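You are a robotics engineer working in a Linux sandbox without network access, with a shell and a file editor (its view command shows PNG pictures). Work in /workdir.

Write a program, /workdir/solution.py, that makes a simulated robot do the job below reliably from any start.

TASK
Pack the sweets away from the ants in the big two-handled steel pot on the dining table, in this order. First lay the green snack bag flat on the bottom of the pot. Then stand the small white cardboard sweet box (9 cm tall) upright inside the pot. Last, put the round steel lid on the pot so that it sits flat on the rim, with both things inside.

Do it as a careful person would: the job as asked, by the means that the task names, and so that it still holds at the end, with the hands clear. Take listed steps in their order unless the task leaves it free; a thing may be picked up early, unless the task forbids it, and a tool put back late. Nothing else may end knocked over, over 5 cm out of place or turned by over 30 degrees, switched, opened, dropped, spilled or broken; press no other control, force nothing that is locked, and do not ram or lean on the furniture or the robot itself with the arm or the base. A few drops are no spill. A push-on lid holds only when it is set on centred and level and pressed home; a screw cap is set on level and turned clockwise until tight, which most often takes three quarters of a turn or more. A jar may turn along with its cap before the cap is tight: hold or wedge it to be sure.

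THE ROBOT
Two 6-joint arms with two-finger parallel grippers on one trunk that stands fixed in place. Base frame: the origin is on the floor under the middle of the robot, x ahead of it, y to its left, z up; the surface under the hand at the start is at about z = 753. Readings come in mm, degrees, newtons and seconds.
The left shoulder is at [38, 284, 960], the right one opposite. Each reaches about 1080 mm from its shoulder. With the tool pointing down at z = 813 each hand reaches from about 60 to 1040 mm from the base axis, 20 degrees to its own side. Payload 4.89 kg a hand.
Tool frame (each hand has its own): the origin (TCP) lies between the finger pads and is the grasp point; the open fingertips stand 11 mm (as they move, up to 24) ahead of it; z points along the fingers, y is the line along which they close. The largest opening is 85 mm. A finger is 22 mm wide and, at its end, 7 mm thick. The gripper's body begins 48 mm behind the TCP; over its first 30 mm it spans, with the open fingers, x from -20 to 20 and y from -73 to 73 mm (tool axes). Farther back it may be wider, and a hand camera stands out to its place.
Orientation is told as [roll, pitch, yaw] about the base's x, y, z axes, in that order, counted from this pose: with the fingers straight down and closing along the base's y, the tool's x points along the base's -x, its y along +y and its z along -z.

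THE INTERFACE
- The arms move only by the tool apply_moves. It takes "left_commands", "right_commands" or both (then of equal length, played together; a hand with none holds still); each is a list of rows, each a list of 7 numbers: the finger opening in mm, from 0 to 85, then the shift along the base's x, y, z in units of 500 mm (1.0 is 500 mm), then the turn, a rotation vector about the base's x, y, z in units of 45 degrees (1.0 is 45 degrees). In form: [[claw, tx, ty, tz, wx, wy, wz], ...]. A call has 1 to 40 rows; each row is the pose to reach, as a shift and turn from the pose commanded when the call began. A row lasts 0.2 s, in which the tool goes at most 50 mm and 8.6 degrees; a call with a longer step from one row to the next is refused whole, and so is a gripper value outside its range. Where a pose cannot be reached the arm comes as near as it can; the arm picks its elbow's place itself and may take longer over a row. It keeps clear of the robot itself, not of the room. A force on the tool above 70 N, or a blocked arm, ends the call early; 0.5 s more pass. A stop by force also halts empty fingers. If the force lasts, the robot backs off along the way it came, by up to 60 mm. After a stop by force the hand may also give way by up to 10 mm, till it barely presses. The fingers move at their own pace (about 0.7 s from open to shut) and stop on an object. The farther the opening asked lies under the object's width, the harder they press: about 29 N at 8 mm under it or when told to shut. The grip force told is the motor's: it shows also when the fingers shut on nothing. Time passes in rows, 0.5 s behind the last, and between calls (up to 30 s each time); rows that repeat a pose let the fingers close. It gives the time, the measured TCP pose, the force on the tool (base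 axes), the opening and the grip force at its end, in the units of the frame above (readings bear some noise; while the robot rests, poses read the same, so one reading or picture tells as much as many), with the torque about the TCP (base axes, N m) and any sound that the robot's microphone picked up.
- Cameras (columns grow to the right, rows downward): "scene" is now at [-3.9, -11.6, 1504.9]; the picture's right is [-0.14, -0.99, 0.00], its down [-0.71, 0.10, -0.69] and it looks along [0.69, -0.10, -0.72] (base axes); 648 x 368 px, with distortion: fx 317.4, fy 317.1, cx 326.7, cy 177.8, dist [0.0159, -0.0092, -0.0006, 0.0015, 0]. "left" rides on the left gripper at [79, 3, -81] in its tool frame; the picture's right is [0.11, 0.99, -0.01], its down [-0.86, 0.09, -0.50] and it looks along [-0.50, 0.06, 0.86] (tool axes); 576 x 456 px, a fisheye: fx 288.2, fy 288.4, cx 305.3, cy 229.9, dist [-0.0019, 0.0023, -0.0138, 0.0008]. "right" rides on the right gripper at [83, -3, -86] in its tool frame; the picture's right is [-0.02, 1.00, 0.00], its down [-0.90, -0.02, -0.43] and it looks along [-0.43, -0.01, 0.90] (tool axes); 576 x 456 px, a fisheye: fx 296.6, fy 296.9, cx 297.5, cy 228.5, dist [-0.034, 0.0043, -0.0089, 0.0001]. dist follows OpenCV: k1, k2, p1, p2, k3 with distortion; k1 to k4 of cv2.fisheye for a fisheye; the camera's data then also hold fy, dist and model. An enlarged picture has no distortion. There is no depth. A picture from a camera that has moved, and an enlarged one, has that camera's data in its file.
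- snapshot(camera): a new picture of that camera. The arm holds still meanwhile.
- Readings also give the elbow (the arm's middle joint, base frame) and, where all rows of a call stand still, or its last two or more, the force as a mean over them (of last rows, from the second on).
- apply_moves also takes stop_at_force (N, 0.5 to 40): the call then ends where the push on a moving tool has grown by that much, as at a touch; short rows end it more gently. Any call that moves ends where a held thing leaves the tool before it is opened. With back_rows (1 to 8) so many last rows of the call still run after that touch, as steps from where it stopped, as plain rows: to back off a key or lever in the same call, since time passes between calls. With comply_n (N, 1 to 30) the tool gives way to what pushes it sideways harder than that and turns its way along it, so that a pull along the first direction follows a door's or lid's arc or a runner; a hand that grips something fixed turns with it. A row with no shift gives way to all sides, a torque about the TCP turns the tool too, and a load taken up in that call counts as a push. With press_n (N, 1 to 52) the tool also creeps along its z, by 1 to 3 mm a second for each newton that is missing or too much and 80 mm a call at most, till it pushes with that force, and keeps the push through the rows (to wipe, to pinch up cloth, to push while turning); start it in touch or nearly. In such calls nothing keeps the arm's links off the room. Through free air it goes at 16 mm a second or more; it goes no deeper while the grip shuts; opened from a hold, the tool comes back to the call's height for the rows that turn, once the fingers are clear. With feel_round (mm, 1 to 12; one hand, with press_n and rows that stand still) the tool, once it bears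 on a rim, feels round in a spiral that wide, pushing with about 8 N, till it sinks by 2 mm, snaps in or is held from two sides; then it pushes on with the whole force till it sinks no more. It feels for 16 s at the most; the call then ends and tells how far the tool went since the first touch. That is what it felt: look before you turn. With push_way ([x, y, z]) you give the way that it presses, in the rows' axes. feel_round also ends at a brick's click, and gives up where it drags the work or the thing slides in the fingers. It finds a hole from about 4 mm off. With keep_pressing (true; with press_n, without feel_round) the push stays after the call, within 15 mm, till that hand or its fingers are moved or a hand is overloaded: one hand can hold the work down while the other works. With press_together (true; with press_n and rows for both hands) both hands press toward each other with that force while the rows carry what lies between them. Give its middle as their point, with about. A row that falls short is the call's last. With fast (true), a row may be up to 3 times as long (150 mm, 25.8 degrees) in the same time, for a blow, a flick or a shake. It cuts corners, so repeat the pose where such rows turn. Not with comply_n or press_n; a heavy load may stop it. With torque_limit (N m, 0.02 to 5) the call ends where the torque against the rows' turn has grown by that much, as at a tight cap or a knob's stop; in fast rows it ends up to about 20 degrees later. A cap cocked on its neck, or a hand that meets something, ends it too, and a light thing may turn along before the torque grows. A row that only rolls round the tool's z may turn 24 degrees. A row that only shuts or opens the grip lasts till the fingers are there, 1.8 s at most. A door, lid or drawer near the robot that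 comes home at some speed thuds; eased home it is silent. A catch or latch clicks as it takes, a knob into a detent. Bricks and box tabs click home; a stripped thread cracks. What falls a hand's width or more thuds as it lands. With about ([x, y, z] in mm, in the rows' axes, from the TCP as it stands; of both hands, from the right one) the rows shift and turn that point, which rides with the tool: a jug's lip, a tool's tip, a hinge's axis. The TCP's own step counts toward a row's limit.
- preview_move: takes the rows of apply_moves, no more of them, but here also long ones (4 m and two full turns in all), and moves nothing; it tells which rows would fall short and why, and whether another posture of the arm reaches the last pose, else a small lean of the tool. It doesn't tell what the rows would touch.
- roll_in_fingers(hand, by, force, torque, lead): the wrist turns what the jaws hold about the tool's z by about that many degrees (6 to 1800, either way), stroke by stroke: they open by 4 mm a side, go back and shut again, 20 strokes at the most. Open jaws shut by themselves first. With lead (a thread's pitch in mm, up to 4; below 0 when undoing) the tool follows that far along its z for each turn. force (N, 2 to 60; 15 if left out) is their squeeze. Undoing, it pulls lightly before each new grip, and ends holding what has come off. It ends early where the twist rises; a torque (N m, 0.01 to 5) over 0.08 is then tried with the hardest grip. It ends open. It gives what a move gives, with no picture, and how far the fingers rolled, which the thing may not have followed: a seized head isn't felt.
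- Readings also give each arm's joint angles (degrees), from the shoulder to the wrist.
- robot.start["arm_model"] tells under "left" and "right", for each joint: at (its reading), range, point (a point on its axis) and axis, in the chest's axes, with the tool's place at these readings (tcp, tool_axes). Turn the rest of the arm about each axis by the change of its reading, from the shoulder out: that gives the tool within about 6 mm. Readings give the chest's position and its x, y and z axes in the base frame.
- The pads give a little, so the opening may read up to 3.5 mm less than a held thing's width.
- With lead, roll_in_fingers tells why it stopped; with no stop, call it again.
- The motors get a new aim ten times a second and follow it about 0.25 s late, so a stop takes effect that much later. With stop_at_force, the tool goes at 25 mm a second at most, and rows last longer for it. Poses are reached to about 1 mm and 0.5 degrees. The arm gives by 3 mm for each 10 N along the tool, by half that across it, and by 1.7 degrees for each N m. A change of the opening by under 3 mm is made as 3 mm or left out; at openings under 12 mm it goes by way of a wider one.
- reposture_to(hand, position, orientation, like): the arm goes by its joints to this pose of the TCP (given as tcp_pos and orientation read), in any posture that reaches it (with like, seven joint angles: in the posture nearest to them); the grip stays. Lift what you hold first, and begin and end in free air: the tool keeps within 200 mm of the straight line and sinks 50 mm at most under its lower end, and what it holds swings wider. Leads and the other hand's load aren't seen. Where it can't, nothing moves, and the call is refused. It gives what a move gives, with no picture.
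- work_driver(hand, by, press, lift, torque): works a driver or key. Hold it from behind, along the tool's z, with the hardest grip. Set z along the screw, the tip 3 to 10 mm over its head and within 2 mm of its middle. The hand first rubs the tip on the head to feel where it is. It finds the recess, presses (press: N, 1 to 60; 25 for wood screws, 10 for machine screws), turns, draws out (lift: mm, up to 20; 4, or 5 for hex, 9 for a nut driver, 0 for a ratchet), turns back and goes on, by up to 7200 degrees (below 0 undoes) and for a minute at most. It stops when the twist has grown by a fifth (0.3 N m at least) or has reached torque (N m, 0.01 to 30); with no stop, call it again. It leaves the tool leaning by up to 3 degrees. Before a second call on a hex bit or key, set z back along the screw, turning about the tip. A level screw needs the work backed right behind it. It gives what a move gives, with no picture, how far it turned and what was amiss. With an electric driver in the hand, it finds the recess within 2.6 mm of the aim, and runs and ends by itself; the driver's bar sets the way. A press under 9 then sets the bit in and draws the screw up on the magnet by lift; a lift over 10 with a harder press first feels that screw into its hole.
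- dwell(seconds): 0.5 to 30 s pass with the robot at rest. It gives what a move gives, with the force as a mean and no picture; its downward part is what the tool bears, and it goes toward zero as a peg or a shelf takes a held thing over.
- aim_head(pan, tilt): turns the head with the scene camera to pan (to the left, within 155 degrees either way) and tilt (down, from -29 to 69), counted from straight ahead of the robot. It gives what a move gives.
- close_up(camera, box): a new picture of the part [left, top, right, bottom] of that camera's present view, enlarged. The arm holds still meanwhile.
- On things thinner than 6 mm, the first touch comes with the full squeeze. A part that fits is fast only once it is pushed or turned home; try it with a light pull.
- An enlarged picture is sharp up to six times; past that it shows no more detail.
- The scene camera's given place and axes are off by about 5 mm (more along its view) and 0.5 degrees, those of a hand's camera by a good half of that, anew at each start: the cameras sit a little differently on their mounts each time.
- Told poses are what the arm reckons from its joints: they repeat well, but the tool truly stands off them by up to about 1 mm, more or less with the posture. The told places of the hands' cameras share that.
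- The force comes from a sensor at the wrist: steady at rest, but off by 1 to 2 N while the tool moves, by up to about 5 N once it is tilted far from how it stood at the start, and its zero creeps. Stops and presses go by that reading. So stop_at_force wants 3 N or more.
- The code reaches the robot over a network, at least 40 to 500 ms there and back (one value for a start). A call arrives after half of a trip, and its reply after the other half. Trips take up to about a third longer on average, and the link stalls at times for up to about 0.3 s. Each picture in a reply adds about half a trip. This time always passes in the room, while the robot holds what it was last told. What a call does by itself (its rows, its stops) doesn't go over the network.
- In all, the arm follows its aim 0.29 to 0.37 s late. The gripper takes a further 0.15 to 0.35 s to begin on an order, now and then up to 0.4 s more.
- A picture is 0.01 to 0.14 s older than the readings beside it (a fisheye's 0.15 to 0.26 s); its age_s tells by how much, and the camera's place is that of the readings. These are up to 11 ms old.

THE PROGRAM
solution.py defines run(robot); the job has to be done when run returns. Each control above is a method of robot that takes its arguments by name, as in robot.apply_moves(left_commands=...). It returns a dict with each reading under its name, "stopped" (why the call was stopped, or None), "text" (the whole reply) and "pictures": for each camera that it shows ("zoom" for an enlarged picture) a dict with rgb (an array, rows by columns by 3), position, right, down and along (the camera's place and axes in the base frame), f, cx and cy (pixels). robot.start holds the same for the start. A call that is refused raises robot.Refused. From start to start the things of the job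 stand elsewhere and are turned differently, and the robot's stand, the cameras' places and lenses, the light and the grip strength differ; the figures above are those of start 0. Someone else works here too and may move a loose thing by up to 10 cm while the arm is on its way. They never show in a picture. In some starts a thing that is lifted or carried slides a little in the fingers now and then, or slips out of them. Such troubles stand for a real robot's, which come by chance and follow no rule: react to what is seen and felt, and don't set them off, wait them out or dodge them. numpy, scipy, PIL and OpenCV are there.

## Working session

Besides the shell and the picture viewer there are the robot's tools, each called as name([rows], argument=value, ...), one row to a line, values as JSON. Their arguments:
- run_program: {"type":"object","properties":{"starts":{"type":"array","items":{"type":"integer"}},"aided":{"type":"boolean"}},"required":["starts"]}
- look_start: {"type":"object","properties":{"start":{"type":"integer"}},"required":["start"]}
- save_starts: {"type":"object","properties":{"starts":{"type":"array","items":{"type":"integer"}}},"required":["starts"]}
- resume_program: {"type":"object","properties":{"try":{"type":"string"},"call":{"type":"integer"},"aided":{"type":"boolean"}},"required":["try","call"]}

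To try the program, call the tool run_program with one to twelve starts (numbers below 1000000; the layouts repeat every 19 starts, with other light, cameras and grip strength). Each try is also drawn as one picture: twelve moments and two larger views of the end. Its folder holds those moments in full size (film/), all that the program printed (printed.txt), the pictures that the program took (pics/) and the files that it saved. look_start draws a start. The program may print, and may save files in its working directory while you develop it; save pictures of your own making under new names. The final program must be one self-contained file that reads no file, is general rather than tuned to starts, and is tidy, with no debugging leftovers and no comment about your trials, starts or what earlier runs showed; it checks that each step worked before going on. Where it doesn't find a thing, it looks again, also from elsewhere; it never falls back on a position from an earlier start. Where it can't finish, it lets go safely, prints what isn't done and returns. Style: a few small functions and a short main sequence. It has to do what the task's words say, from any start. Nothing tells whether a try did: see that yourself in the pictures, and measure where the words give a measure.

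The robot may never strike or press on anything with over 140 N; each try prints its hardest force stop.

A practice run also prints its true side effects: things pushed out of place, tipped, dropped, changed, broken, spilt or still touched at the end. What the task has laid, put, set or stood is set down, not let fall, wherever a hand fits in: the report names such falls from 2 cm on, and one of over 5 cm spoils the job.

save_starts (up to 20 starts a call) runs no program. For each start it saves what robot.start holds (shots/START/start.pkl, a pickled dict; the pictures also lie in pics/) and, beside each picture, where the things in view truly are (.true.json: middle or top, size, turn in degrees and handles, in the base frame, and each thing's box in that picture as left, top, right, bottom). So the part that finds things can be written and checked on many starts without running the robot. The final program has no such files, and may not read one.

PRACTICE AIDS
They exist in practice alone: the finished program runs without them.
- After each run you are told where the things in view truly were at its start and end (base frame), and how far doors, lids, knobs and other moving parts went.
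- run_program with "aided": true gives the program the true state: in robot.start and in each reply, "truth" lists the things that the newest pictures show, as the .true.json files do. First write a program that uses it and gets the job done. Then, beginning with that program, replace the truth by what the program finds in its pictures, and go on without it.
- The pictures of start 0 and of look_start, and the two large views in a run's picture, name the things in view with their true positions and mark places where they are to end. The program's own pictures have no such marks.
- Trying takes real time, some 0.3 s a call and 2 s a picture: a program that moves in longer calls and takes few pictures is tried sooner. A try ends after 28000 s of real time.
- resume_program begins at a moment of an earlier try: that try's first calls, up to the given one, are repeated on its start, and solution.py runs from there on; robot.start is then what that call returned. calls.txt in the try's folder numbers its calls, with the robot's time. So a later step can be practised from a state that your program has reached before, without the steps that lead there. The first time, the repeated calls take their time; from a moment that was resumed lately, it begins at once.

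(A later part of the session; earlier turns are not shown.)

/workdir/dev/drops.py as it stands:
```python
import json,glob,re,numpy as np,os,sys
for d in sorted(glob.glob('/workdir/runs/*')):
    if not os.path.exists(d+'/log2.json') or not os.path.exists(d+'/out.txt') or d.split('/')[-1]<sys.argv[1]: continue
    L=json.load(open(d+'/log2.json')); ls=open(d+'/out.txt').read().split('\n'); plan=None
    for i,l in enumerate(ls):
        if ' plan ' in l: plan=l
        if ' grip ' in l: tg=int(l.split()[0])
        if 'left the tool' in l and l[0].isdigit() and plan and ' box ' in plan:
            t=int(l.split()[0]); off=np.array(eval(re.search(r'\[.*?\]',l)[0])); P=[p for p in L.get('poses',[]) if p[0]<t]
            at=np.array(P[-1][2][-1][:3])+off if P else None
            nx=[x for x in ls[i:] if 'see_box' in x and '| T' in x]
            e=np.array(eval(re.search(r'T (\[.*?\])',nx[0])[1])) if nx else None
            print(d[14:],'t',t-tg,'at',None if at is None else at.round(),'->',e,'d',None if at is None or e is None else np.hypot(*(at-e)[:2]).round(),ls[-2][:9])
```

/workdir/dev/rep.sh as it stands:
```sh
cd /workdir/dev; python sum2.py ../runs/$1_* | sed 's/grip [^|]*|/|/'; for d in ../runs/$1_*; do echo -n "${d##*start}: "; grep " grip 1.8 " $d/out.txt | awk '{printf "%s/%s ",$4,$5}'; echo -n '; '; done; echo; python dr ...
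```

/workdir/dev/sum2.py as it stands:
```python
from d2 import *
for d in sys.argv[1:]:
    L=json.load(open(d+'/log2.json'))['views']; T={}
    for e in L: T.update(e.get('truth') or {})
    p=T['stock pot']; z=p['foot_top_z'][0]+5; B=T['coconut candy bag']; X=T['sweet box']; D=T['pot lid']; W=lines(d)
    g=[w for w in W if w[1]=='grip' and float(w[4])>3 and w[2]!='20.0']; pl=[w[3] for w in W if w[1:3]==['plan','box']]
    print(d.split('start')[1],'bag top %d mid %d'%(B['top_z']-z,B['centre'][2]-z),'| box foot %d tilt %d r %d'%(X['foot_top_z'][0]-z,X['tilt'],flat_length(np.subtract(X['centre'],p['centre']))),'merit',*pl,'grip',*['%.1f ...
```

```bash
cd /workdir && bash dev/rep.sh 053; ls runs/053_start222 runs/053_start222/film; cat dev/trace.py
```

```text
212 bag top 45 mid 19 | box foot 0 tilt 0 r 80 merit 12.2 12.5 | lid off 0.0 dz 97 tilt 0 minconf 0.81
213 bag top 28 mid 14 | box foot 0 tilt 0 r 79 merit 14.9 -3.4 -0.2 13.0 | lid off 0.0 dz 97 tilt 0 minconf 0.79
214 bag top 28 mid 14 | box foot -5 tilt 90 r 140 merit 14.5 | lid off 290.4 dz -53 tilt 0 minconf 0.91
215 bag top 28 mid 14 | box foot 0 tilt 0 r 70 merit 3.5 0.5 1.1 1.1 7.8 | lid off 2.2 dz 97 tilt 0 minconf 0.85
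216 bag top 28 mid 14 | box foot 0 tilt 0 r 77 merit 15.4 -8.4 0.6 16.6 | lid off 1.0 dz 97 tilt 0 minconf 0.77
217 bag top 28 mid 14 | box foot 0 tilt 0 r 77 merit 11.6 0.0 0.5 11.8 | lid off 1.0 dz 97 tilt 0 minconf 0.84
218 bag top 28 mid 15 | box foot 0 tilt 0 r 75 merit 11.6 -0.5 12.2 | lid off 1.0 dz 96 tilt 0 minconf 0.81
219 bag top 32 mid 15 | box foot 0 tilt 0 r 68 merit 9.4 -10.8 0.5 15.7 | lid off 1.0 dz 97 tilt 0 minconf 0.85
220 bag top 35 mid 16 | box foot 0 tilt 0 r 78 merit 16.5 | lid off 0.0 dz 96 tilt 0 minconf 0.67
221 bag top 32 mid 16 | box foot 0 tilt 0 r 78 merit 5.6 | lid off 1.0 dz 96 tilt 0 minconf 0.7
222 bag top 35 mid 14 | box foot -5 tilt 0 r 478 merit | lid off 271.1 dz -54 tilt 0 minconf 0.63
223 bag top 28 mid 14 | box foot 0 tilt 0 r 79 merit 13.5 -6.0 0.5 13.7 | lid off 1.0 dz 97 tilt 0 minconf 0.82
212: 1.6/0.0 1.9/0.1 2.4/3.1 ; 213: 2.0/0.0 ; 214: 1.3/2.8 ; 215: 2.4/0.0 ; 216: 1.7/0.6 ; 217: 2.9/0.0 ; 218: 1.2/1.8 ; 219: 2.0/0.0 ; 220: 1.6/0.6 1.2/7.0 1.6/1.9 ; 221: 2.0/0.0 0.8/0.0 1.2/0.1 0.8/0.1 1.5/10.6 ; 222: 1.4/0.0 0.7/0.0 0.7/0.0 1.4/0.0 0.7/0.0 1.1/0.0 ; 223: 2.0/0.0 ; 
053_start212 t 4 at [532. -26. 886.] -> [475. -95. 799.] d 89.0 Done.
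053_start213 t 6 at [624. -82. 873.] -> [646. -31. 766.] d 55.0 Done.
053_start215 t 4 at [ 664. -151.  889.] -> [ 654. -142.  766.] d 14.0 Done.
053_start215 t 3 at [580. -91. 815.] -> [ 578. -122.  766.] d 31.0 Done.
212/out.txt-187 STOP left left [2.4, 0.2, 32.1] [-0.6, -0.5, -0.5] stopped in row 19 (left hand): th
212/out.txt-327 see_bag v29+1 [552.2, 55.9, 773.6, 180.5, -2.3, 0.9, 0.0, 3.1, 2.6, -0.1, 3.1, -3.3,
212/out.txt-472 STOP left left [-12.9, -16.1, -0.9] [-1.9, -0.4, -0.7] stopped in row 6 (left hand):
212/out.txt-617 STOP left left [0.2, -0.4, 0.8] [-1.7, -0.3, -1.1] stopped in row 4 (left hand): the
212/out.txt-670 ['heard: thud']
213/out.txt-231 STOP left left [-67.2, -107.9, -1.7] [-0.4, -0.1, -0.1] stopped in row 15 (left hand
213/out.txt-308 grip 52.3 52.3 0.1
214/out.txt-184 grip 72.4 73.0 0.0
214/out.txt-214 see_box v33+4 [752.7, -76.0, 775.9, 71.5, 48.0, 28.8, 86.5, -0.0, 89.3] m0.56 0.24 0
214/out.txt-252 see_box v41+4 [752.7, -76.4, 776.6, 71.6, 48.0, 28.8, 86.4, -0.0, 90.1] m0.56 0.23 0
214/out.txt-291 see_box v49+4 [752.5, -76.2, 776.9, 71.7, 47.9, 28.7, 86.3, -0.0, 89.3] m0.59 0.22 0
214/out.txt-329 see_box v57+4 [752.6, -76.0, 776.9, 71.6, 48.0, 28.8, 86.4, -0.0, 89.4] m0.58 0.23 0
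214/out.txt-367 see_box v65+4 [752.6, -76.0, 776.7, 71.5, 48.0, 28.8, 86.4, -0.0, 89.4] m0.56 0.24 0
214/out.txt-405 see_box v73+4 [752.5, -76.2, 776.7, 71.5, 47.9, 28.7, 86.2, -0.0, 89.6] m0.57 0.19 0
214/out.txt-442 see_box v81+4 [752.6, -76.3, 776.3, 71.5, 48.1, 28.8, 86.5, -0.0, 89.7] m0.56 0.2 0.
214/out.txt-479 see_box v89+4 [752.5, -76.2, 776.6, 71.4, 48.0, 28.8, 86.4, -0.0, 89.8] m0.56 0.23 0
215/out.txt-205 STOP right left [-46.4, -109.6, -2.1] [0.5, -0.2, -0.6] stopped in row 7 (right hand
215/out.txt-274 grip 73.8 74.0 0.1
215/out.txt-342 STOP right left [0.0, 0.6, 0.4] [2.8, 2.6, 4.6] stopped in row 3 (right hand): the h
216/out.txt-179 grip 72.9 72.8 0.1
217/out.txt-222 grip 72.5 72.4 0.0
218/out.txt-209 grip 71.4 71.6 0.0
218/out.txt-439 STOP left left [-0.1, -0.1, -0.4] [0.2, -0.9, 0.1] stopped in row 4 (left hand): the
219/out.txt-221 grip 52.5 52.7 0.0
220/out.txt-118 grip 26.6 26.4 0.0
220/out.txt-374 STOP right left [-260.1, 155.2, -66.3] [0.3, -0.6, -0.5] stopped in row 6 (right han
221/out.txt-146 grip 26.2 26.5 0.2
221/out.txt-286 see_bag v28+1 [525.9, -52.0, 760.4, 105.2, 0.7, 3.4, -0.1, 0.4, 2.7, -0.0, -0.3, -3.
221/out.txt-427 see_bag v39+1 [531.1, -70.2, 760.4, 105.1, 0.0, 2.9, -0.0, 0.2, 3.1, -0.1, -0.3, -3.
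221/out.txt-573 see_bag v50+1 [537.0, -98.0, 760.4, 109.3, 0.5, 3.1, -0.1, -0.4, 2.8, -0.0, -0.2, -2
221/out.txt-824 unmoved lid_outline v81 False 0.06 [-2.9, -0.3]
222/out.txt-198 see_bag v23+4 [634.6, -141.2, 757.8, 305.7, -5.4, -3.3, 17.3, 1.3, 8.7, -12.0, 7.0, 
222/out.txt-229 see_bag v31+4 [634.5, -141.5, 757.8, 305.8, -5.6, -3.5, 17.4, 1.4, 8.7, -10.8, 6.6, 
222/out.txt-260 see_bag v39+4 [634.0, -141.6, 757.8, 305.7, -5.5, -3.6, 19.4, 1.7, 8.0, -8.3, 7.0, -
222/out.txt-382 see_bag v53+1 [651.1, -154.8, 757.8, 303.1, -1.6, 4.3, 0.0, 3.0, -0.1, 0.0, 1.7, -0.
222/out.txt-437 unmoved bag_outline v63 False 0.75 [10.1, -7.0]
222/out.txt-558 see_bag v74+1 [658.9, -162.3, 757.8, 303.6, -1.6, 4.0, 0.0, 2.5, -0.6, 0.0, 2.0, 0.0
222/out.txt-686 see_bag v85+1 [673.2, -173.2, 757.8, 305.0, -1.4, 3.7, 0.0, 1.8, -1.1, 0.0, 1.8, 0.8
222/out.txt-807 see_bag v96+1 [686.0, -199.3, 757.8, 310.8, 1.6, 5.3, 0.1, 3.9, 4.6, 0.2, -1.7, -9.0
222/out.txt-930 see_bag v107+1 [701.4, -223.8, 757.8, 311.6, 1.4, 4.9, 0.1, 3.3, 4.8, 0.1, -2.0, -8.
223/out.txt-248 grip 73.4 73.3 0.1
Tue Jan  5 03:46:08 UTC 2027
runs/053_start222:
calls.txt
film
film.png
log2.json
out.txt
pics
printed.txt
solution.py
v00.png
v01.png
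v02.png
v03.png
v04.png
v05.png
v06.png
v07.png
v08.png
v09.png
v10.png
v100.png
v101.png
v102.png
v103.png
v104.png
v105.png
v106.png
v107.png
v108.png
v109.png
v11.png
v110.png
v111.png
v12.png
v13.png
v14.png
v15.png
v16.png
v17.png
v18.png
v19.png
v20.png
v21.png
v22.png
v23.png
v24.png
v25.png
v26.png
v27.png
v28.png
v29.png
v30.png
v31.png
v32.png
v33.png
v34.png
v35.png
v36.png
v37.png
v38.png
v39.png
v40.png
v41.png
v42.png
v43.png
v44.png
v45.png
v46.png
v47.png
v48.png
v49.png
v50.png
v51.png
v52.png
v53.png
v54.png
v55.png
v56.png
v57.png
v58.png
v59.png
v60.png
v61.png
v62.png
v63.png
v64.png
v65.png
v66.png
v67.png
v68.png
v69.png
v70.png
v71.png
v72.png
v73.png
v74.png
v75.png
v76.png
v77.png
v78.png
v79.png
v80.png
v81.png
v82.png
v83.png
v84.png
v85.png
v86.png
v87.png
v88.png
v89.png
v90.png
v91.png
v92.png
v93.png
v94.png
v95.png
v96.png
v97.png
v98.png
v99.png

runs/053_start222/film:
00_0s.png
01_38s.png
02_63s.png
03_106s.png
04_156s.png
05_205s.png
06_308s.png
07_387s.png
08_539s.png
09_743s.png
10_826s.png
11_954s.png


# ================= DEV TRACE (appended for practice only)
import json, traceback
_LOG=[]; _J={}; _T={}
class _R:
    def __init__(s,r): s._r=r
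    def __getattr__(s,k): return getattr(s._r,k)
    def snapshot(s,**k): return s.note(s._r.snapshot(**k))
    def close_up(s,**k): return s.note(s._r.close_up(**k))
    def note(s,r):
        _T.clear(); _T.update({t['name']:t for t in r.get('truth') or [] if 'centre' in t}); return r
def _truth(f):
    t=_T.get(dict(see_pot='stock pot',see_lid='pot lid',see_bag='coconut candy bag',see_box='sweet box')[f])
    return '' if not t else '| T %s %s'%(t['centre'],'top %d z %s'%(t['top_z']-_J['job'].table,[int(c[2]-_J['job'].table) for c in t['corners']]) if 'corners' in t else 'yaw %s tilt %s'%(t['yaw'],t['tilt']))
def _t(): return round(max(a.reply['t'] for a in _J['job'].arms))
def _f(x): return None if x is None else np.round(x,1).tolist()
_vi=View.__init__
def _vinit(self,picture,error):
    _vi(self,picture,error); self.n=len(_LOG)
    cv2.imwrite(f'v{self.n:02d}.png',picture['rgb'][...,::-1])
    _LOG.append(dict(pic={k:(v.tolist() if hasattr(v,'tolist') else v) for k,v in picture.items() if k!='rgb'},err=error,pose=None,truth=dict(_T)))
View.__init__=_vinit
_hh=View.hide_hand
def _hide(self,pose,width): _hh(self,pose,width); _LOG[self.n].update(pose=pose.tolist(),width=width)
View.hide_hand=_hide
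_S=[]
_fit=fit
def fit(*a,**k):
    r=_fit(*a,**k); _S.append(round(float(r[1]),2)); _J['fit']=r[0]
    if k.get('calibrate'): print(_t(),'cal',_f(r[0]),_S[-1],_f(a[0][0].error))
    return r
_match=match
def match(*a,**k):
    r=_match(*a,**k); _S.append('m%.2f'%r[0][0]); return r
def _wrap_see(f):
    def g(views,near,span):
        _S.clear(); r=f(views,near,span); print(_t(),f.__name__,'v%d+%d'%(views[0].n,len(views)),_f(r),*_S,_truth(f.__name__) if len(views)>1 else '')
        _J['calls'].append((f.__name__,[v.n for v in views],_f(near),span)); return r
    return g
see_pot,see_lid,see_bag,see_box=map(_wrap_see,(see_pot,see_lid,see_bag,see_box))
_un=Job.confirm
def _conf(self,name,view,outline,thing,**k):
    r=False
    try: _un(self,name,view,outline,thing,**k); r=True
    finally: print(_t(),'unmoved',outline.__name__,'v%d'%view.n,r,_S[-1],_f((_J['fit']-thing)[:2]))
Job.confirm=_conf
_bp=Job.choose
def _ch(self,name,plans):
    plans=list(plans); r=_bp(self,name,plans); print(_t(),'plan',name,round(max(p[0] for p in plans),1),r[0].name,*[np.round(x).astype(int).tolist() for x in r[1:]]); return r
Job.choose=_ch
_play=Arm.play
def _pl(self,poses,widths,**o):
    _J['poses'].append((_t(),self.name,np.round(poses,1),widths[-1],'stop_at_force' in o))
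    try: return _play(self,poses,widths,**o)
    finally:
        if self.reply.get('stopped'): print(_t(),'STOP',self.name,'left',_f((self.pose-poses[-1])[:3]),_f(self.read('ft_force')),'' if 'stop_at_force' in o else self.reply['stopped'])
        elif 'reach' in self.reply.get('text',''): print(_t(),'REACH',_f(poses[-1]),_f(self.pose),[l[:200] for l in self.reply['text'].split('\n') if 'reach' in l])
        if 'heard' in self.reply.get('text',''): print(_t(),[l[:200] for l in self.reply['text'].split('\n') if 'heard' in l])
Arm.play=_pl
_gr=Arm.grip
def _grip(self,w): r=_gr(self,w); print(_t(),'grip',_f(w),r,self.read('finger_force')); return r
Arm.grip=_grip
_nip=Arm.nip
def _nip2(self): print(_t(),'grip 1.8',self.read('width'),self.read('finger_force')); _nip(self)
Arm.nip=_nip2
_bip=Job.box_in_pot
def _bip2(self,views):
    if self.box_as_set is not None:
        b,s=_fit(views,box_outline,self.box_as_set,[5, 5, 1, 8, 0.3, 0.3, 0.3, 2, 2], (7, 5, 3, 2)); print(_t(),'as_set',round(s,2),_f(b-self.box_as_set))
    return _bip(self,views)
Job.box_in_pot=_bip2
_ji=Job.__init__
def _jinit(self,robot): _ji(self,robot); _J['job']=self
Job.__init__=_jinit
_run=run
def run(robot):
    _J['calls']=[]; _J['poses']=[]
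    with open('out.txt','w') as f, contextlib.redirect_stdout(f):
        try: _run(_R(robot))
        except Exception: print(traceback.format_exc())
    json.dump(dict(views=_LOG,calls=_J['calls'],poses=_J['poses']),open('log2.json','w'),default=lambda a:a.tolist())
    print(*[l for l in open('out.txt') if not l[0].isdigit()],sep='',end='')
```

```bash
cd /workdir && cat src/1_geom.py src/2_vision.py src/3_things.py
```

```text
"""Pack the snack bag and the sweet box into the stock pot, then put the lid on.

Lengths are in mm and angles in degrees, in the base frame. A pose is [x, y, z, roll, pitch, yaw].
"""
import collections
import contextlib
import itertools

import cv2
import numpy as np
from scipy.optimize import least_squares
from scipy.spatial.transform import Rotation

UP = np.array([0.0, 0.0, 1.0])
TOOL_DOWN = np.diag([-1.0, 1.0, -1.0])
HAND_CAMERA = np.array([81.0, 0.0, -84.0])
OPEN, NIP, WRIST_RADIUS = 85, 1.8, 45

# Nominal sizes: the fits start from them and measure what matters.
TABLE_HEIGHT = 753.0
POT_RADIUS, POT_HEIGHT, POT_WALL, POT_FLOOR = 117.5, 150.0, 5.5, 5.0
LID_RADIUS, KNOB_RADIUS, KNOB_MIDDLE, KNOB_TOP = 119.0, 16.0, 37.0, 43.0
BAG_LENGTH, BAG_WIDTH, SEAL_HEIGHT = 136.0, 109.0, 16.5
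BOX_SIZE = np.array([48.2, 28.9, 86.8])

# The top of the chairs' backs, and the heights at which the empty and the loaded hand pass over the table.
CHAIR_HEIGHT = TABLE_HEIGHT + 255
CLEAR_HEIGHT, CARRY_HEIGHT = CHAIR_HEIGHT + 45, CHAIR_HEIGHT + 65


class Trouble(Exception):
    """A step did not work out."""


class Lost(Trouble):
    """A thing was searched for everywhere in vain."""


def require(condition, trouble):
    if not condition:
        raise Trouble(trouble)


# ---------------------------------------------------------------- geometry

def way(degrees):
    """Level unit vector(s) at the given bearing(s)."""
    a = np.radians(degrees)
    return np.stack([np.cos(a), np.sin(a), np.zeros_like(a)], -1)


def bearing(vector):
    return np.degrees(np.arctan2(vector[..., 1], vector[..., 0]))


def flat_length(vector):
    return np.hypot(vector[..., 0], vector[..., 1])


def unit(vector):
    return vector / (np.linalg.norm(vector, axis=-1, keepdims=True) + 1e-9)


def wrap(degrees):
    return (degrees + 180) % 360 - 180


def turn_of(angles):
    return Rotation.from_euler('xyz', angles, degrees=True)


def turn_about(vector):
    return Rotation.from_rotvec(vector, degrees=True)


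def angles_of(turn):
    return turn.as_euler('xyz', degrees=True)


def tool_axes(angles):
    return turn_of(angles).as_matrix() @ TOOL_DOWN


def pose_with(point, tool_point, angles):
    """The pose(s) that put a point of the tool frame at a point of the base frame."""
    angles = np.asarray(angles, float)
    return np.concatenate([point - tool_axes(angles) @ np.asarray(tool_point, float), angles], -1)


def placed(pose, tool_points):
    """Points of the tool frame in the base frame, for one pose or many."""
    return pose[..., None, :3] + np.asarray(tool_points, float) @ tool_axes(pose[..., 3:]).swapaxes(-1, -2)


def shifted(pose, by):
    return pose + np.r_[by, 0, 0, 0]


def chain(corners, step):
    """Points along a polyline."""
    corners = np.asarray(corners, float)
    return np.vstack([np.linspace(a, b, int(np.linalg.norm(b - a) / step) + 2) for a, b in zip(corners, corners[1:])])


def tip(width):
    """How far the fingertips stand ahead of the TCP at this opening."""
    return np.sqrt(57.5 ** 2 - (width / 2 - 5.5) ** 2) - 33.1


def hand_outline(width):
    """Points on the outside of fingers, body, plug and camera, in the tool frame."""
    end, half = tip(width), width / 2
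    knuckle = np.interp(width, [0, 30, 85], [60, 65, 69])
    finger = chain([(11, half + 7, end), (11, half + 13, end - 8), (14, half + 14, end - 38), (14, half + 31, end - 48),
                    (14, knuckle, -66 - width / 4), (28, 28, -107), (28, 28, -180)], 9)
    plug = chain([(-52, 15, -125), (-52, 15, -87), (-25, 15, -87)], 15)
    camera = chain([(40, 18, -112), (70, 18, -90), (95, 18, -81), (106, 18, -108)], 12)
    side = np.vstack([finger, finger * [-1, 1, 1], plug, camera])
    return np.vstack([side, side * [1, -1, 1]])


# ---------------------------------------------------------------- pictures

class View:
    """A picture with its camera. `error` is that camera's mounting error (shift, turn), as far as known."""

    def __init__(self, picture, error):
        self.camera, self.error = picture, error
        self.position = np.asarray(picture['position'], float)
        self.frame = np.array([picture['right'], picture['down'], picture['along']])
        rgb = cv2.GaussianBlur(np.asarray(picture['rgb'], np.float32) / 255, (0, 0), 0.8)
        self.lab = cv2.cvtColor(rgb, cv2.COLOR_RGB2Lab) * np.float32([0.7, 1, 1])
        high, low = rgb.max(-1) + 0.02, rgb.min(-1) + 0.02
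        green = np.clip(8 * (rgb[..., 1] - rgb[..., ::2].max(-1)) / high - 0.6, 0, 1)
        grey = np.clip(6 * low / high - 4, 0, 1)
        self.tints = np.dstack([green, grey * np.clip(3 * high - 0.9, 0, 1), grey, np.clip(2 - 5 * high, 0, 1)])
        self.free = np.zeros(high.shape, np.float32)
        self.free[3:-3, 3:-3] = 1
        if picture.get('model') == 'fisheye':
            rows, columns = np.indices(high.shape)
            self.free[np.hypot(columns - picture['cx'], rows - picture['cy']) > picture['f']] = 0

    def hide_hand(self, pose, width):
        """Leave out the part of the picture that the camera's own hand covers."""
        end, half = tip(width), width / 2
        pad = [(15, half - 4, end + 4), (15, half + 17, end + 4), (17, half - 4, end - 45), (17, half + 18, end - 45)]
        links = [(23, half - 4, end - 35), (23, half + 36, end - 40), (23, 72, -80), (23, 4, -80)]
        palm = [(22, 0, -48), (22, 45, -48), (40, 0, -85), (40, 45, -85)]
        for part, side in itertools.product((pad, links, palm), (1, -1)):
            corners = np.vstack([np.multiply(part, [x, side, 1]) for x in (1, -1)])
            cv2.fillConvexPoly(self.free, cv2.convexHull(self.project(placed(pose, corners)).astype(np.int32)), 0)

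    def project(self, points, error=None):
        error = self.error if error is None else error
        q = ((points - self.position) @ self.frame.T - error[:3]) @ turn_about(error[3:]).as_matrix()
        x, y, z = q[..., 0], q[..., 1], q[..., 2]
        c, k = self.camera, self.camera.get('dist')
        if c.get('model') == 'fisheye':
            r = np.hypot(x, y) + 1e-9
            angle = np.arctan2(r, z)
            scale = angle * np.polyval([*k[::-1], 1], np.minimum(angle, 1.2) ** 2) / r
            x, y = x * scale, y * scale
        else:
            x, y = (np.clip(v / np.maximum(z, 1), -1.8, 1.8) for v in (x, y))
            if k is not None:
                r2 = x * x + y * y
                scale = np.polyval([k[4], k[1], k[0], 1], np.minimum(r2, 2.2))
                x, y = (x * scale + 2 * k[2] * x * y + k[3] * (r2 + 2 * x * x),
                        y * scale + 2 * k[3] * x * y + k[2] * (r2 + 2 * y * y))
        return np.stack([c['f'] * x + c['cx'], c.get('fy', c['f']) * y + c['cy']], -1)

    def plan(self, grid):
        """What the picture shows on a level grid: edges (length = strength, angle doubled), tints, visibility."""
        pixels = self.project(grid)
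        lab = sample(self.lab, pixels)
        seen = cv2.erode(sample(self.free, pixels), np.ones((3, 3)))
        gx, gy = cv2.Sobel(lab, -1, 0, 1) / 4, cv2.Sobel(lab, -1, 1, 0) / 4
        xx, yy, xy = (gx * gx).sum(-1), (gy * gy).sum(-1), (gx * gy).sum(-1)
        edges = np.dstack([xx - yy, 2 * xy]) / (xx + yy + 12)[..., None]
        return np.dstack([edges, sample(self.tints, pixels)]) * seen[..., None], seen


GREEN, WHITE, GREY, DARK = np.eye(4)


def sample(image, pixels):
    return cv2.remap(image, pixels.astype(np.float32), None, cv2.INTER_LINEAR)


def level_grid(middle, span, cell):
    steps = np.arange(-int(span / cell), int(span / cell) + 1) * cell
    return middle + np.stack(np.meshgrid(steps, steps, [0], indexing='ij'), -1)[:, :, 0]


def overlay(views, grid):
    """The mean plan of several views: only what lies at the grid's height falls together in it."""
    plans, seen = zip(*(view.plan(grid) for view in views))
    return sum(plans) / np.maximum(sum(seen), 0.75 * len(views))[..., None]


def match(views, middle, span, shape, yaws=(0,), cell=2.5, extent=125, count=1):
    """The best places of a level shape near `middle`, as (score, point, yaw).

    shape(x, y) gives the signed distance from its outline and a list of (zone, wanted tints).
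    """
    plan = overlay(views, level_grid(middle, span + extent, cell))
    local = level_grid(0, extent, cell)
    scores = []
    for yaw in yaws:
        distance, zones = shape(local @ way(yaw), local @ way(yaw + 90))
        normal = 2 * np.arctan2(*np.gradient(distance)[::-1])
        line = np.exp(-(distance / cell) ** 2)
        tints = sum(zone[..., None] / zone.sum() * tint for zone, tint in zones)
        kernel = np.dstack([np.cos(normal) * line / line.sum(), np.sin(normal) * line / line.sum(), tints])
        scores.append(sum(cv2.matchTemplate(plan[..., i].astype(np.float32), kernel[..., i].astype(np.float32), cv2.TM_CCORR)
                          for i in range(6) if kernel[..., i].any()))
    best, which, found = np.max(scores, 0), np.argmax(scores, 0), []
    for _ in range(count):
        i, j = np.unravel_index(best.argmax(), best.shape)
        found.append((best[i, j], middle + cell * np.array([i - len(best) // 2, j - len(best) // 2, 0]), yaws[which[i, j]]))
        cv2.circle(best, (int(j), int(i)), int(40 / cell), -9, -1)
    return found


def find_edges(view, points, tangents, reach, light):
    """The strongest edge within `reach` across each point of an outline: pixel, normal per mm, strength, seen."""
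    pixels = view.project(points)
    normals = unit(view.project(points + tangents) - pixels)[:, ::-1] * [1, -1]
    scale = view.camera['f'] / np.linalg.norm(points - view.position, axis=1, keepdims=True)
    steps = np.linspace(-1, 1, 41)
    line = pixels[:, None] + (np.maximum(reach * scale, 1.5) * steps)[..., None] * normals[:, None]
    change = sample(view.lab, line + normals[:, None]) - sample(view.lab, line - normals[:, None])
    contrast = np.linalg.norm(change * [light, 1, 1], axis=-1)
    peaks = (contrast[:, 1:-1] >= contrast[:, :-2]) & (contrast[:, 1:-1] > contrast[:, 2:])
    best = (peaks * contrast[:, 1:-1] * (1 - 0.5 * steps[1:-1] ** 2)).argmax(1) + 1
    rows, seen = np.arange(len(points)), sample(view.free, line).min(1) > 0.9
    strength = np.clip((contrast[rows, best] - 1.5) / 4, 0, 1) * peaks.any(1) * seen
    return line[rows, best], normals / np.maximum(scale, 0.7), strength, seen


def fit(views, outline, guess, spread, reaches=(6, 3, 2), light=1.0, calibrate=False):
    """Fit outline(values, eye) -> (points, tangents) to the edges in the views; a zero tangent hides its point.

    Returns the values and the share of the visible outline that lies on edges. `light` weighs brightness against
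    colour. With `calibrate`, the mounting error of the views' camera is fitted too.
    """
    n = len(guess)
    prior = np.r_[guess, np.zeros(6 * calibrate)]
    spread = np.r_[spread, [3, 3, 3, 0.4, 0.4, 0.4] * calibrate]
    values = prior.copy()

    def misses(x):
        return np.concatenate([((view.project(outline(x[:n], view.position)[0], x[n:] if calibrate else None) - pixels)
                                * normals).sum(1) for view, (pixels, normals, _, _) in zip(views, edges)])

    def residuals(x):
        miss = misses(x)
        return np.r_[strength * miss / np.sqrt(1 + (2 * miss / reach) ** 2), (x - prior) / spread]

    for reach in reaches:
        edges = [find_edges(view, *outline(values[:n], view.position), reach, light) for view in views]
        shown = np.concatenate([outline(values[:n], view.position)[1].any(1) & edge[3] for view, edge in zip(views, edges)])
        strength = np.concatenate([edge[2] for edge in edges]) * shown
        values = least_squares(residuals, values, x_scale=spread, max_nfev=12).x
        if calibrate:
            views[0].error[:] = values[n:]
    return values[:n], (strength * (abs(misses(values)) < 1.5)).sum() / max(shown.sum(), 0.2 * len(shown))


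def standing_edges(views, middle, span):
    """The highest points near `middle` (on the table) at which all views show the same edge in the same colour."""
    ground = level_grid(middle, span, 2.5)
    tops = np.zeros(ground.shape[:2], np.float32)
    for height in range(36, 230, 4):
        grid = ground + height * UP
        edges = flat_length(np.mean([view.plan(grid)[0] for view in views], 0))
        scatter = np.linalg.norm(np.std([sample(view.lab, view.project(grid)) for view in views], 0), axis=-1)
        _, labels, stats, _ = cv2.connectedComponentsWithStats(np.uint8((edges > 0.7) & (scatter < 9)))
        tops[(labels > 0) & (stats[labels, cv2.CC_STAT_AREA] >= 10)] = height
    tops = cv2.dilate(tops, np.ones((2, 2)))[::2, ::2]
    return (ground[::2, ::2] + tops[..., None] * UP)[tops > 0]


# ---------------------------------------------------------------- the things
# Each see_...(views, near, span) searches within `span` of `near`, a point on the surface that the thing rests on.
# It returns the thing's fitted values, which begin with x, y, z, or None.

def circle(middle, radius, count=90):
    around = np.arange(count) * 360 / count
    return middle + radius * way(around), way(around + 90)


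def pot_outline(pot, eye=None):
    """pot: the middle of the rim and its radius."""
    return circle(pot[:3], pot[3])


def near_rim(pot, eye):
    points, tangents = pot_outline(pot)
    return points, tangents * ((points - pot[:3]) @ (eye - pot[:3]) > 0)[:, None]


def see_pot(views, near, span):
    def shape(x, y):
        distance = np.hypot(x, y) - POT_RADIUS + 1
        return distance, [(distance < -7, 0.3 * (GREY + GREEN))]

    score, middle, _ = match(views, near + POT_HEIGHT * UP, span, shape)[0]
    pot, support = fit(views, pot_outline, np.r_[middle, POT_RADIUS], [20, 20, 0.5, 2], light=0.2)
    return pot if score > 0.45 and support > 0.45 else None


def on_lid(lid, points):
    """lid: the middle of its underside, its radius and its roll and pitch."""
    return lid[:3] + turn_of([lid[4], lid[5], 0]).apply(points)


def lid_outline(lid, eye):
    edge, along = circle(np.zeros(3), lid[3])
    edge[:, 2] = 3 * (edge @ (eye - lid[:3]) < lid[3] ** 2)
    knob, around = circle(KNOB_TOP * UP, KNOB_RADIUS, 16)
    return on_lid(lid, np.vstack([edge, knob])), np.vstack([along, around])


def lid_shape(x, y):
    distance = np.hypot(x, y) - LID_RADIUS
    return distance, [(distance < -8, 0.3 * GREY)]


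def see_lid(views, near, span):
    _, middle, _ = match(views, near, span, lid_shape)[0]
    spread = [20, 20, 5, 1, 3, 3] if len(views) > 1 else [20, 20, 0.3, 1, 0.05, 0.05]
    lid, support = fit(views, lid_outline, np.r_[middle, LID_RADIUS, 0, 0], spread, (12, 8, 4, 2))
    _, knob = fit(views, lambda top, eye: circle(top, KNOB_RADIUS, 24), on_lid(lid, KNOB_TOP * UP), [2, 2, 2], (4, 2))
    return lid if support > 0.5 and knob > (0.55 if len(views) > 1 else 0.3) else None


BAG_CORNERS = np.array([(1, 1, 0), (-1, 1, 0), (-1, -1, 0), (1, -1, 0)]) * [BAG_LENGTH / 2, BAG_WIDTH / 2, 0]


def bag_sides(bag):
    """bag: its middle at the seals' height, its yaw and each corner's offset.

    Returns the sides' middles, their vectors from corner to corner and their outward normals; 1 and 3 are the seals.
    """
    corners = bag[:3] + turn_about(bag[3] * UP).apply(BAG_CORNERS + bag[4:].reshape(4, 3))
    sides = np.roll(corners, -1, 0) - corners
    return corners + sides / 2, sides, unit(np.cross(sides, UP))


def off_bag(bag, points):
    """How far the points lie outside the bag, seen from above."""
    middles, _, outward = bag_sides(bag)
    return (points @ outward.T - (middles * outward).sum(1)).max(-1)


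def bag_outline(bag, eye=None):
    middles, sides, outward = bag_sides(bag)
    along = np.linspace(-0.42, 0.42, 21)[:, None, None]
    waist = np.array([[1], [0], [1], [0]]) * ((6 - 18 * along ** 2) * outward + 2 * UP)
    return (middles + along * sides - waist).reshape(-1, 3), np.tile(unit(sides), (21, 1))


def see_bag(views, near, span):
    def shape(x, y):
        distance = np.maximum(abs(x) - BAG_LENGTH / 2, abs(y) - 49 - x * x / 800)
        inside = distance < -2
        return distance, [(inside & (x > -32) & (x < 56), GREEN), (inside & (x < -38), 0.4 * (WHITE - GREEN)),
                          ((distance > 3) & (distance < 15), -0.6 * GREEN)]

    score, middle, yaw = match(views, near + SEAL_HEIGHT * UP, span, shape, range(0, 360, 6), cell=4)[0]
    if score < (1.0 if len(views) > 1 else 1.25):
        return None
    spread = [20, 20, 0.5, 10] + [3, 3, 6 if len(views) > 1 else 0.5] * 4
    return fit(views, bag_outline, np.r_[middle, yaw, np.zeros(12)], spread, (8, 5, 3))[0]


def box_turn(box):
    """box: its middle, its yaw, its three sizes, and the roll and pitch that tell on which face it rests."""
    return turn_of([box[7], box[8], box[3]])


def stands(box):
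    return box is not None and box_turn(box).apply(UP)[2] > np.cos(np.radians(7))


def box_outline(box, eye):
    turn, half = box_turn(box), box[4:7] / 2
    eye = turn.inv().apply(eye - box[:3])
    points, tangents = [], []
    for axis, a, b in itertools.product(range(3), (1, -1), (1, -1)):
        edge, along = np.roll([0, a, b], axis), np.eye(3)[axis]
        points.append((edge + np.linspace(-0.8, 0.8, (7, 5, 9)[axis])[:, None] * along) * half)
        tangents.append(np.tile(along * (edge * eye > half).any(), (len(points[-1]), 1)))
    return box[:3] + turn.apply(np.vstack(points)), turn.apply(np.vstack(tangents))


def foot_is_darker(views, box):
    """Whether the dark band that is printed low on the box's wide faces lies at this model's foot."""
    turn, darker = box_turn(box), 0
    for view, end in itertools.product(views, (1, -1)):
        facing = unit(turn.inv().apply(view.position - box[:3]))[1]
        strip = np.linspace([-0.3, 0.5, 0.4], [0.3, 0.5, 0.4], 9) * [1, np.sign(facing), end] * box[4:7]
        light = sample(view.lab, view.project(box[:3] + turn.apply(strip))[None])[..., 0].mean()
        darker += end * light * max(abs(facing) - 0.15, 0)
    return darker > 0


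# The faces on which the box may rest: roll, pitch, play in height and tilt, least share of the outline on edges.
BOX_RESTS = [(0, 0, 1, 0.62), (90, 0, 5, 0.7), (0, 90, 1, 0.7)]


def see_box(views, near, span):
    def shape(x, y):
        distance = np.maximum(abs(x) - length / 2, abs(y) - width / 2)
        return distance, [(distance < -2, 0.5 * WHITE + 0.2 * GREY), ((distance > 4) & (distance < 14), -0.5 * WHITE)]

    best, best_score = None, 1.65
    for roll, pitch, play, least in BOX_RESTS:
        length, width, height = abs(turn_of([roll, pitch, 0]).apply(BOX_SIZE))
        spread = [10, 10, play, 15, 1, 0.7, 2, play, play] if len(views) > 1 else [10, 10, 1, 15, 1, 0.7, 2, 0.01, 0.01]
        for score, top, yaw in match(views, near + height * UP, span, shape, range(0, 180, 10), extent=65, count=2):
            box, support = fit(views, box_outline, np.r_[top - height / 2 * UP, yaw, BOX_SIZE, roll, pitch], spread, (5, 4, 3, 2))
            if support > least and score + support > best_score:
                box[3] += 180 * (roll != pitch and not foot_is_darker(views, box))
                box[4:7] = unit(BOX_SIZE) * np.linalg.norm(box[4:7])
                best, best_score = box, score + support
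    return best
```

```bash
cd /workdir && grep "plan \| grip \|STOP\|Trouble\|see_b.*| T\|heard\|unmoved\|+1 \[" runs/053_start222/out.txt | grep -v "see_pot\|see_lid" | cut -c1-190 | head -70; cat dev/d2.py; cat dev/x_force2.py
```

```text
67 see_bag v9+3 None m0.52 | T [497.0, -225.0, 755.0] top 27 z [15, 16, 16, 15]
67 see_bag v0+1 [496.4, -228.1, 757.8, 92.0, 0.6, 3.4, -0.1, -0.6, 3.7, -0.1, -0.7, -3.8, 0.1, 0.7, -3.3, 0.1] m2.15 0.95 
79 see_bag v12+4 [496.0, -225.3, 757.8, 92.3, 0.6, 2.6, -2.0, -0.4, 2.5, -1.2, -0.3, -2.7, 0.5, 0.1, -2.3, -0.5] m2.09 0.94 | T [497.0, -225.0, 755.0] top 27 z [15, 16, 16, 15]
79 plan bag 68.1 right [492, -138, 774, -52, 0, 2] [493, -157, 741] [0, 1, 0] 1
95 unmoved bag_outline v16 True 0.97 [1.9, 1.5]
101 STOP right left [0.3, 0.2, 10.9] [0.9, -2.2, -0.5] 
103 STOP right left [0.6, 0.8, 10.2] [1.1, -2.8, 0.3] 
104 unmoved bag_outline v17 True 0.96 [1.9, 1.3]
110 grip 1.8 1.4 0.0
112 grip 6.8 6.8 0.1
115 grip 1.7 2.2 0.1
116 grip 6.8 6.5 0.2
118 grip 1.6 0.0 28.9
120 grip 6.8 6.5 0.2
123 grip 1.7 2.2 0.2
124 grip 6.8 7.6 0.1
126 grip 1.6 0.0 31.1
128 grip 6.8 6.5 0.1
131 grip 1.7 2.2 0.1
133 grip 6.8 6.1 0.1
135 grip 1.6 0.0 30.6
137 grip 6.8 6.5 0.2
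139 grip 1.7 2.9 0.1
141 grip 6.8 7.2 0.1
143 grip 1.6 0.4 29.1
145 grip 6.8 6.8 0.1
147 grip 1.7 1.4 1.8
156 unmoved near_rim v18 True 0.92 [-0.4, 0.4]
165 grip 32 32.0 0.0
186 see_bag v20+3 None m0.55 | T [634.0, -142.0, 760.0] top 39 z [0, 28, 39, 23]
186 see_bag v19+1 [642.6, -150.5, 757.8, 305.7, -0.4, 5.4, 0.1, 5.1, 5.7, 0.2, -0.2, -9.4, -0.1, -4.5, -1.6, -0.1] m1.75 0.81 
198 see_bag v23+4 [634.6, -141.2, 757.8, 305.7, -5.4, -3.3, 17.3, 1.3, 8.7, -12.0, 7.0, -5.4, -12.3, -3.0, -0.1, 4.6] m1.60 0.66 | T [634.0, -142.0, 760.0] top 39 z [0, 28, 39, 23]
Trouble: no hand can get at the bag and bring it to the pot.
218 see_bag v28+3 None m0.52 | T [634.0, -142.0, 760.0] top 39 z [0, 28, 39, 23]
218 see_bag v27+1 [642.6, -150.5, 757.8, 305.6, -0.2, 5.2, 0.1, 4.9, 5.7, 0.2, -0.3, -9.4, -0.1, -4.4, -1.5, -0.1] m1.74 0.82 
229 see_bag v31+4 [634.5, -141.5, 757.8, 305.8, -5.6, -3.5, 17.4, 1.4, 8.7, -10.8, 6.6, -5.4, -12.2, -2.5, 0.2, 3.6] m1.60 0.63 | T [634.0, -142.0, 760.0] top 39 z [0, 28, 39, 23]
Trouble: no hand can get at the bag and bring it to the pot.
249 see_bag v36+3 None m0.51 | T [634.0, -142.0, 760.0] top 39 z [0, 28, 39, 23]
249 see_bag v35+1 [646.3, -148.3, 757.8, 302.9, -1.8, 3.7, 0.0, 2.5, -0.8, 0.0, 2.1, 0.3, 0.0, -2.8, -3.2, -0.1] m1.74 0.64 
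260 see_bag v39+4 [634.0, -141.6, 757.8, 305.7, -5.5, -3.6, 19.4, 1.7, 8.0, -8.3, 7.0, -5.0, -14.1, -3.3, 0.6, 6.2] m1.60 0.66 | T [634.0, -142.0, 760.0] top 39 z [0, 28, 39, 23]
Trouble: no hand can get at the bag and bring it to the pot.
280 see_bag v44+3 None m0.53 | T [634.0, -142.0, 760.0] top 39 z [0, 28, 39, 23]
280 see_bag v43+1 [646.4, -148.7, 757.8, 303.0, -1.5, 3.9, 0.0, 2.8, -0.8, 0.0, 1.8, -0.1, 0.0, -3.0, -3.0, -0.1] m1.74 0.63 
292 see_bag v47+4 [634.1, -141.4, 757.8, 305.6, -5.7, -3.8, 19.3, 1.4, 8.7, -10.9, 7.1, -5.4, -12.6, -2.9, 0.4, 5.5] m1.61 0.66 | T [634.0, -142.0, 760.0] top 39 z [0, 28, 39, 23]
292 plan bag -63.0 right [587, -74, 774, -52, 0, 38] [598, -89, 741] [-1, 1, 0] 1
308 unmoved bag_outline v51 True 0.68 [0.5, 1.9]
312 STOP right left [-0.4, 0.4, 17.6] [1.7, -1.3, 1.2] 
314 STOP right left [-0.6, 0.7, 17.3] [1.8, -1.7, 1.4] 
315 unmoved bag_outline v52 True 0.75 [-0.3, 1.9]
322 grip 1.8 0.7 0.0
324 grip 6.8 6.1 0.0
327 grip 1.7 0.7 0.1
329 grip 6.8 5.8 0.0
331 grip 1.6 0.0 24.7
332 grip 6.8 6.1 0.0
336 grip 1.7 2.5 0.1
337 grip 6.8 7.2 0.0
339 grip 1.6 0.0 24.5
341 grip 6.8 6.1 0.0
344 grip 1.7 2.2 0.0
346 grip 6.8 6.5 0.0
348 grip 1.6 0.0 22.5
350 grip 6.8 6.1 0.0
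353 grip 1.7 1.4 0.1
355 grip 6.8 7.2 0.1
357 grip 1.6 0.0 22.9
359 grip 6.8 6.1 0.0
362 grip 1.7 2.2 0.0
364 grip 6.8 6.5 0.1
365 grip 1.6 0.0 23.3
import json,glob,sys,time,os,pickle,types
for f in sorted(glob.glob('/workdir/src/[1-5]*.py')): exec(open(f).read())
np.set_printoptions(precision=1,suppress=True,linewidth=220,legacy='1.25')
def V(d,n,k=None):
    if k: return [V(d,n+i) for i in range(k)]
    e=json.load(open(d+'/log2.json'))['views'][n]; v=View(dict(e['pic'],rgb=cv2.imread(f'{d}/v{n:02d}.png')[...,::-1]),np.array(e['err']))
    if e['pose']: v.hide_hand(np.array(e['pose']),e['width'])
    v.T=e.get('truth'); v.e=e; return v
def lines(d): return [l.replace(', ',',').split() for l in open(d+'/out.txt') if l[0].isdigit()]
def draw(v,P,col=(255,0,255),im=None):
    if im is None: im=(v.camera['rgb']*(0.6+0.4*v.free[...,None])).astype('u1').copy()
    for u in v.project(P): cv2.circle(im,(int(u[0]*8),int(u[1]*8)),8,col,-1,cv2.LINE_AA,3)
    return im
def sheet(ims,cols,w,out='dev/v.png'):
    ims=[cv2.resize(i,(w,int(w*.79)),interpolation=cv2.INTER_AREA) for i in ims]
    while len(ims)%cols: ims.append(ims[0]*0)
    cv2.imwrite(out,np.vstack([np.hstack(ims[i:i+cols]) for i in range(0,len(ims),cols)])[...,::-1])

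# ================= forced mishaps (practice only): let go at a share of the n-th carry
_MODE={}; _N=[0]
def _drop(arm):
    arm.taken_at=None; arm.grip(min(85,arm.read('width')+25)); raise Trouble('forced drop')
_carry=carry
def carry(job,arm,load,goal,obstacles):
    _N[0]+=1; share=_MODE['m'].get(_N[0])
    if share is None: return _carry(job,arm,load,goal,obstacles)
    def travel(g,h,**k):
        del arm.travel
        P=arm.path(arm.pose,[arm.above(arm.pose,h),arm.above(g,h),g],30); P=P[:max(1,int(len(P)*share))]
        arm.play(P,[arm.width]*len(P)); print(_t(),'FORCED at',_f(arm.pose))
        p=arm.pose; arm.move(np.r_[p[:3],angles_of(turn_of(p[3:])*turn_about(np.array([9,-7,0])))],slack=50); _drop(arm)
    arm.travel=travel; _carry(job,arm,load,goal,obstacles)
_pb=pinch_bag
def pinch_bag(job,arm,*a):
    _pb(job,arm,*a)
    f=_MODE['m'].pop('bag',None)
    if f is not None:
        p=arm.pose
        if f: arm.travel(arm.leaned(np.r_[p[:2]+f*(job.pot[:2]-p[:2]),job.table+320,p[3:]]),job.table+320,step=30)
        _drop(arm)
_run2=run
def run(robot):
    _MODE['m']=dict(MODES[which(robot)]); _run2(robot)
```

```bash
cd /workdir && cat runs/05[0-3]_*/out.txt runs/04[6-9]_*/out.txt 2>/dev/null | grep " grip [12]\.[0-9] " | awk '{print $3,$4,$5}' | sort -n | awk '{a[$1]=a[$1]" "$2"/"$3} END {for (k in a) print k":"a[k]}' | sort -n | cut -c1-900
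```

```text
1.6: 0.0/14.7 0.0/14.7 0.0/15.0 0.0/15.6 0.0/15.8 0.0/15.8 0.0/16.0 0.0/16.0 0.0/16.1 0.0/16.2 0.0/21.0 0.0/21.1 0.0/21.3 0.0/21.3 0.0/21.4 0.0/21.5 0.0/21.6 0.0/21.8 0.0/22.1 0.0/22.5 0.0/22.5 0.0/22.6 0.0/22.6 0.0/22.6 0.0/22.7 0.0/22.7 0.0/22.9 0.0/22.9 0.0/23.0 0.0/23.1 0.0/23.1 0.0/23.1 0.0/23.1 0.0/23.1 0.0/23.2 0.0/23.3 0.0/23.3 0.0/23.3 0.0/23.5 0.0/23.5 0.0/23.7 0.0/23.7 0.0/23.9 0.0/23.9 0.0/24.4 0.0/24.5 0.0/24.5 0.0/24.5 0.0/24.7 0.0/24.7 0.0/24.9 0.0/24.9 0.0/24.9 0.0/25.0 0.0/25.0 0.0/25.2 0.0/25.2 0.0/25.2 0.0/28.9 0.0/30.6 0.0/31.1 0.0/37.9 0.4/19.7 0.4/27.5 0.4/29.1 0.8/19.6
1.7: 0.7/0.1 0.7/0.1 0.8/0.0 0.8/0.0 0.8/0.1 0.8/0.1 0.8/0.2 1.1/0.0 1.1/0.0 1.1/0.0 1.1/0.0 1.1/0.1 1.2/0.0 1.2/0.2 1.2/0.7 1.2/0.8 1.2/1.2 1.4/0.0 1.4/0.0 1.4/0.0 1.4/0.0 1.4/0.1 1.4/0.1 1.4/0.1 1.4/0.1 1.4/0.1 1.4/0.1 1.4/1.1 1.4/1.8 1.5/0.0 1.5/0.0 1.5/0.0 1.5/0.1 1.5/0.1 1.6/0.0 1.6/0.0 1.6/0.0 1.6/0.1 1.6/2.4 1.7/0.5 1.9/0.0 2.0/0.0 2.0/0.0 2.0/0.0 2.0/0.0 2.0/0.1 2.0/0.1 2.0/0.1 2.0/0.2 2.2/0.0 2.2/0.0 2.2/0.0 2.2/0.0 2.2/0.0 2.2/0.0 2.2/0.0 2.2/0.1 2.2/0.1 2.2/0.1 2.2/0.2 2.2/0.2 2.3/0.1 2.4/0.0 2.4/0.1 2.4/0.2 2.5/0.0 2.5/0.1 2.5/0.1 2.5/0.1 2.5/0.2 2.9/0.0 2.9/0.0 2.9/0.1
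1.8: 0.0/41.7 0.6/6.4 0.7/0.0 0.7/0.0 0.7/0.0 0.7/5.3 0.8/0.0 0.8/0.1 1.0/1.2 1.0/1.6 1.1/0.0 1.1/0.7 1.1/0.8 1.2/0.1 1.2/0.3 1.2/0.4 1.2/0.9 1.2/1.2 1.2/1.8 1.2/7.0 1.3/0.6 1.3/1.2 1.3/1.7 1.3/2.8 1.4/0.0 1.4/0.0 1.5/0.3 1.5/1.7 1.5/10.6 1.6/0.0 1.6/0.1 1.6/0.1 1.6/0.1 1.6/0.4 1.6/0.4 1.6/0.5 1.6/0.6 1.6/0.6 1.6/1.9 1.7/0.0 1.7/0.1 1.7/0.6 1.7/0.6 1.8/0.4 1.9/0.0 1.9/0.1 1.9/0.1 2.0/0.0 2.0/0.0 2.0/0.0 2.0/0.0 2.0/0.0 2.0/0.0 2.0/0.0 2.0/0.0 2.0/0.0 2.0/0.0 2.0/0.1 2.0/0.1 2.0/0.1 2.0/0.1 2.1/0.1 2.1/0.1 2.4/0.0 2.4/0.0 2.4/0.0 2.4/0.1 2.4/0.1 2.4/0.2 2.4/3.1 2.9/0.0
1.9: 1.6/0.1 2.0/2.6
```

```bash
cd /workdir && python -c "
import cv2,numpy as np
d='runs/053_start222/'
ims=[cv2.imread(d+f) for f in ['film/03_106s.png','film/04_156s.png','v18.png','v19.png','v23.png','v25.png']]
ims=[cv2.resize(i,(560,400)) for i in ims]
cv2.imwrite('dev/v.png',np.vstack([np.hstack(ims[:3]),np.hstack(ims[3:])]))"; sed -n 1,200p runs/053_start222/calls.txt | awk '{print}' | sed -n 75,100p | cut -c1-200
```

```text
75 183.0 s apply_moves
76 183.3 s snapshot
77 186.4 s apply_moves
78 186.6 s snapshot
79 189.7 s apply_moves
80 189.9 s snapshot
81 192.1 s apply_moves
82 192.3 s snapshot
83 194.8 s apply_moves
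84 195.0 s snapshot
85 197.7 s apply_moves
86 197.9 s snapshot
87 204.6 s apply_moves
88 204.8 s close_up
89 209.5 s apply_moves
90 209.7 s snapshot
91 214.4 s apply_moves
92 214.7 s snapshot
93 217.7 s apply_moves
94 218.0 s snapshot
95 221.0 s apply_moves
96 221.3 s snapshot
97 223.3 s apply_moves
98 223.6 s snapshot
99 226.1 s apply_moves
100 226.3 s snapshot
```

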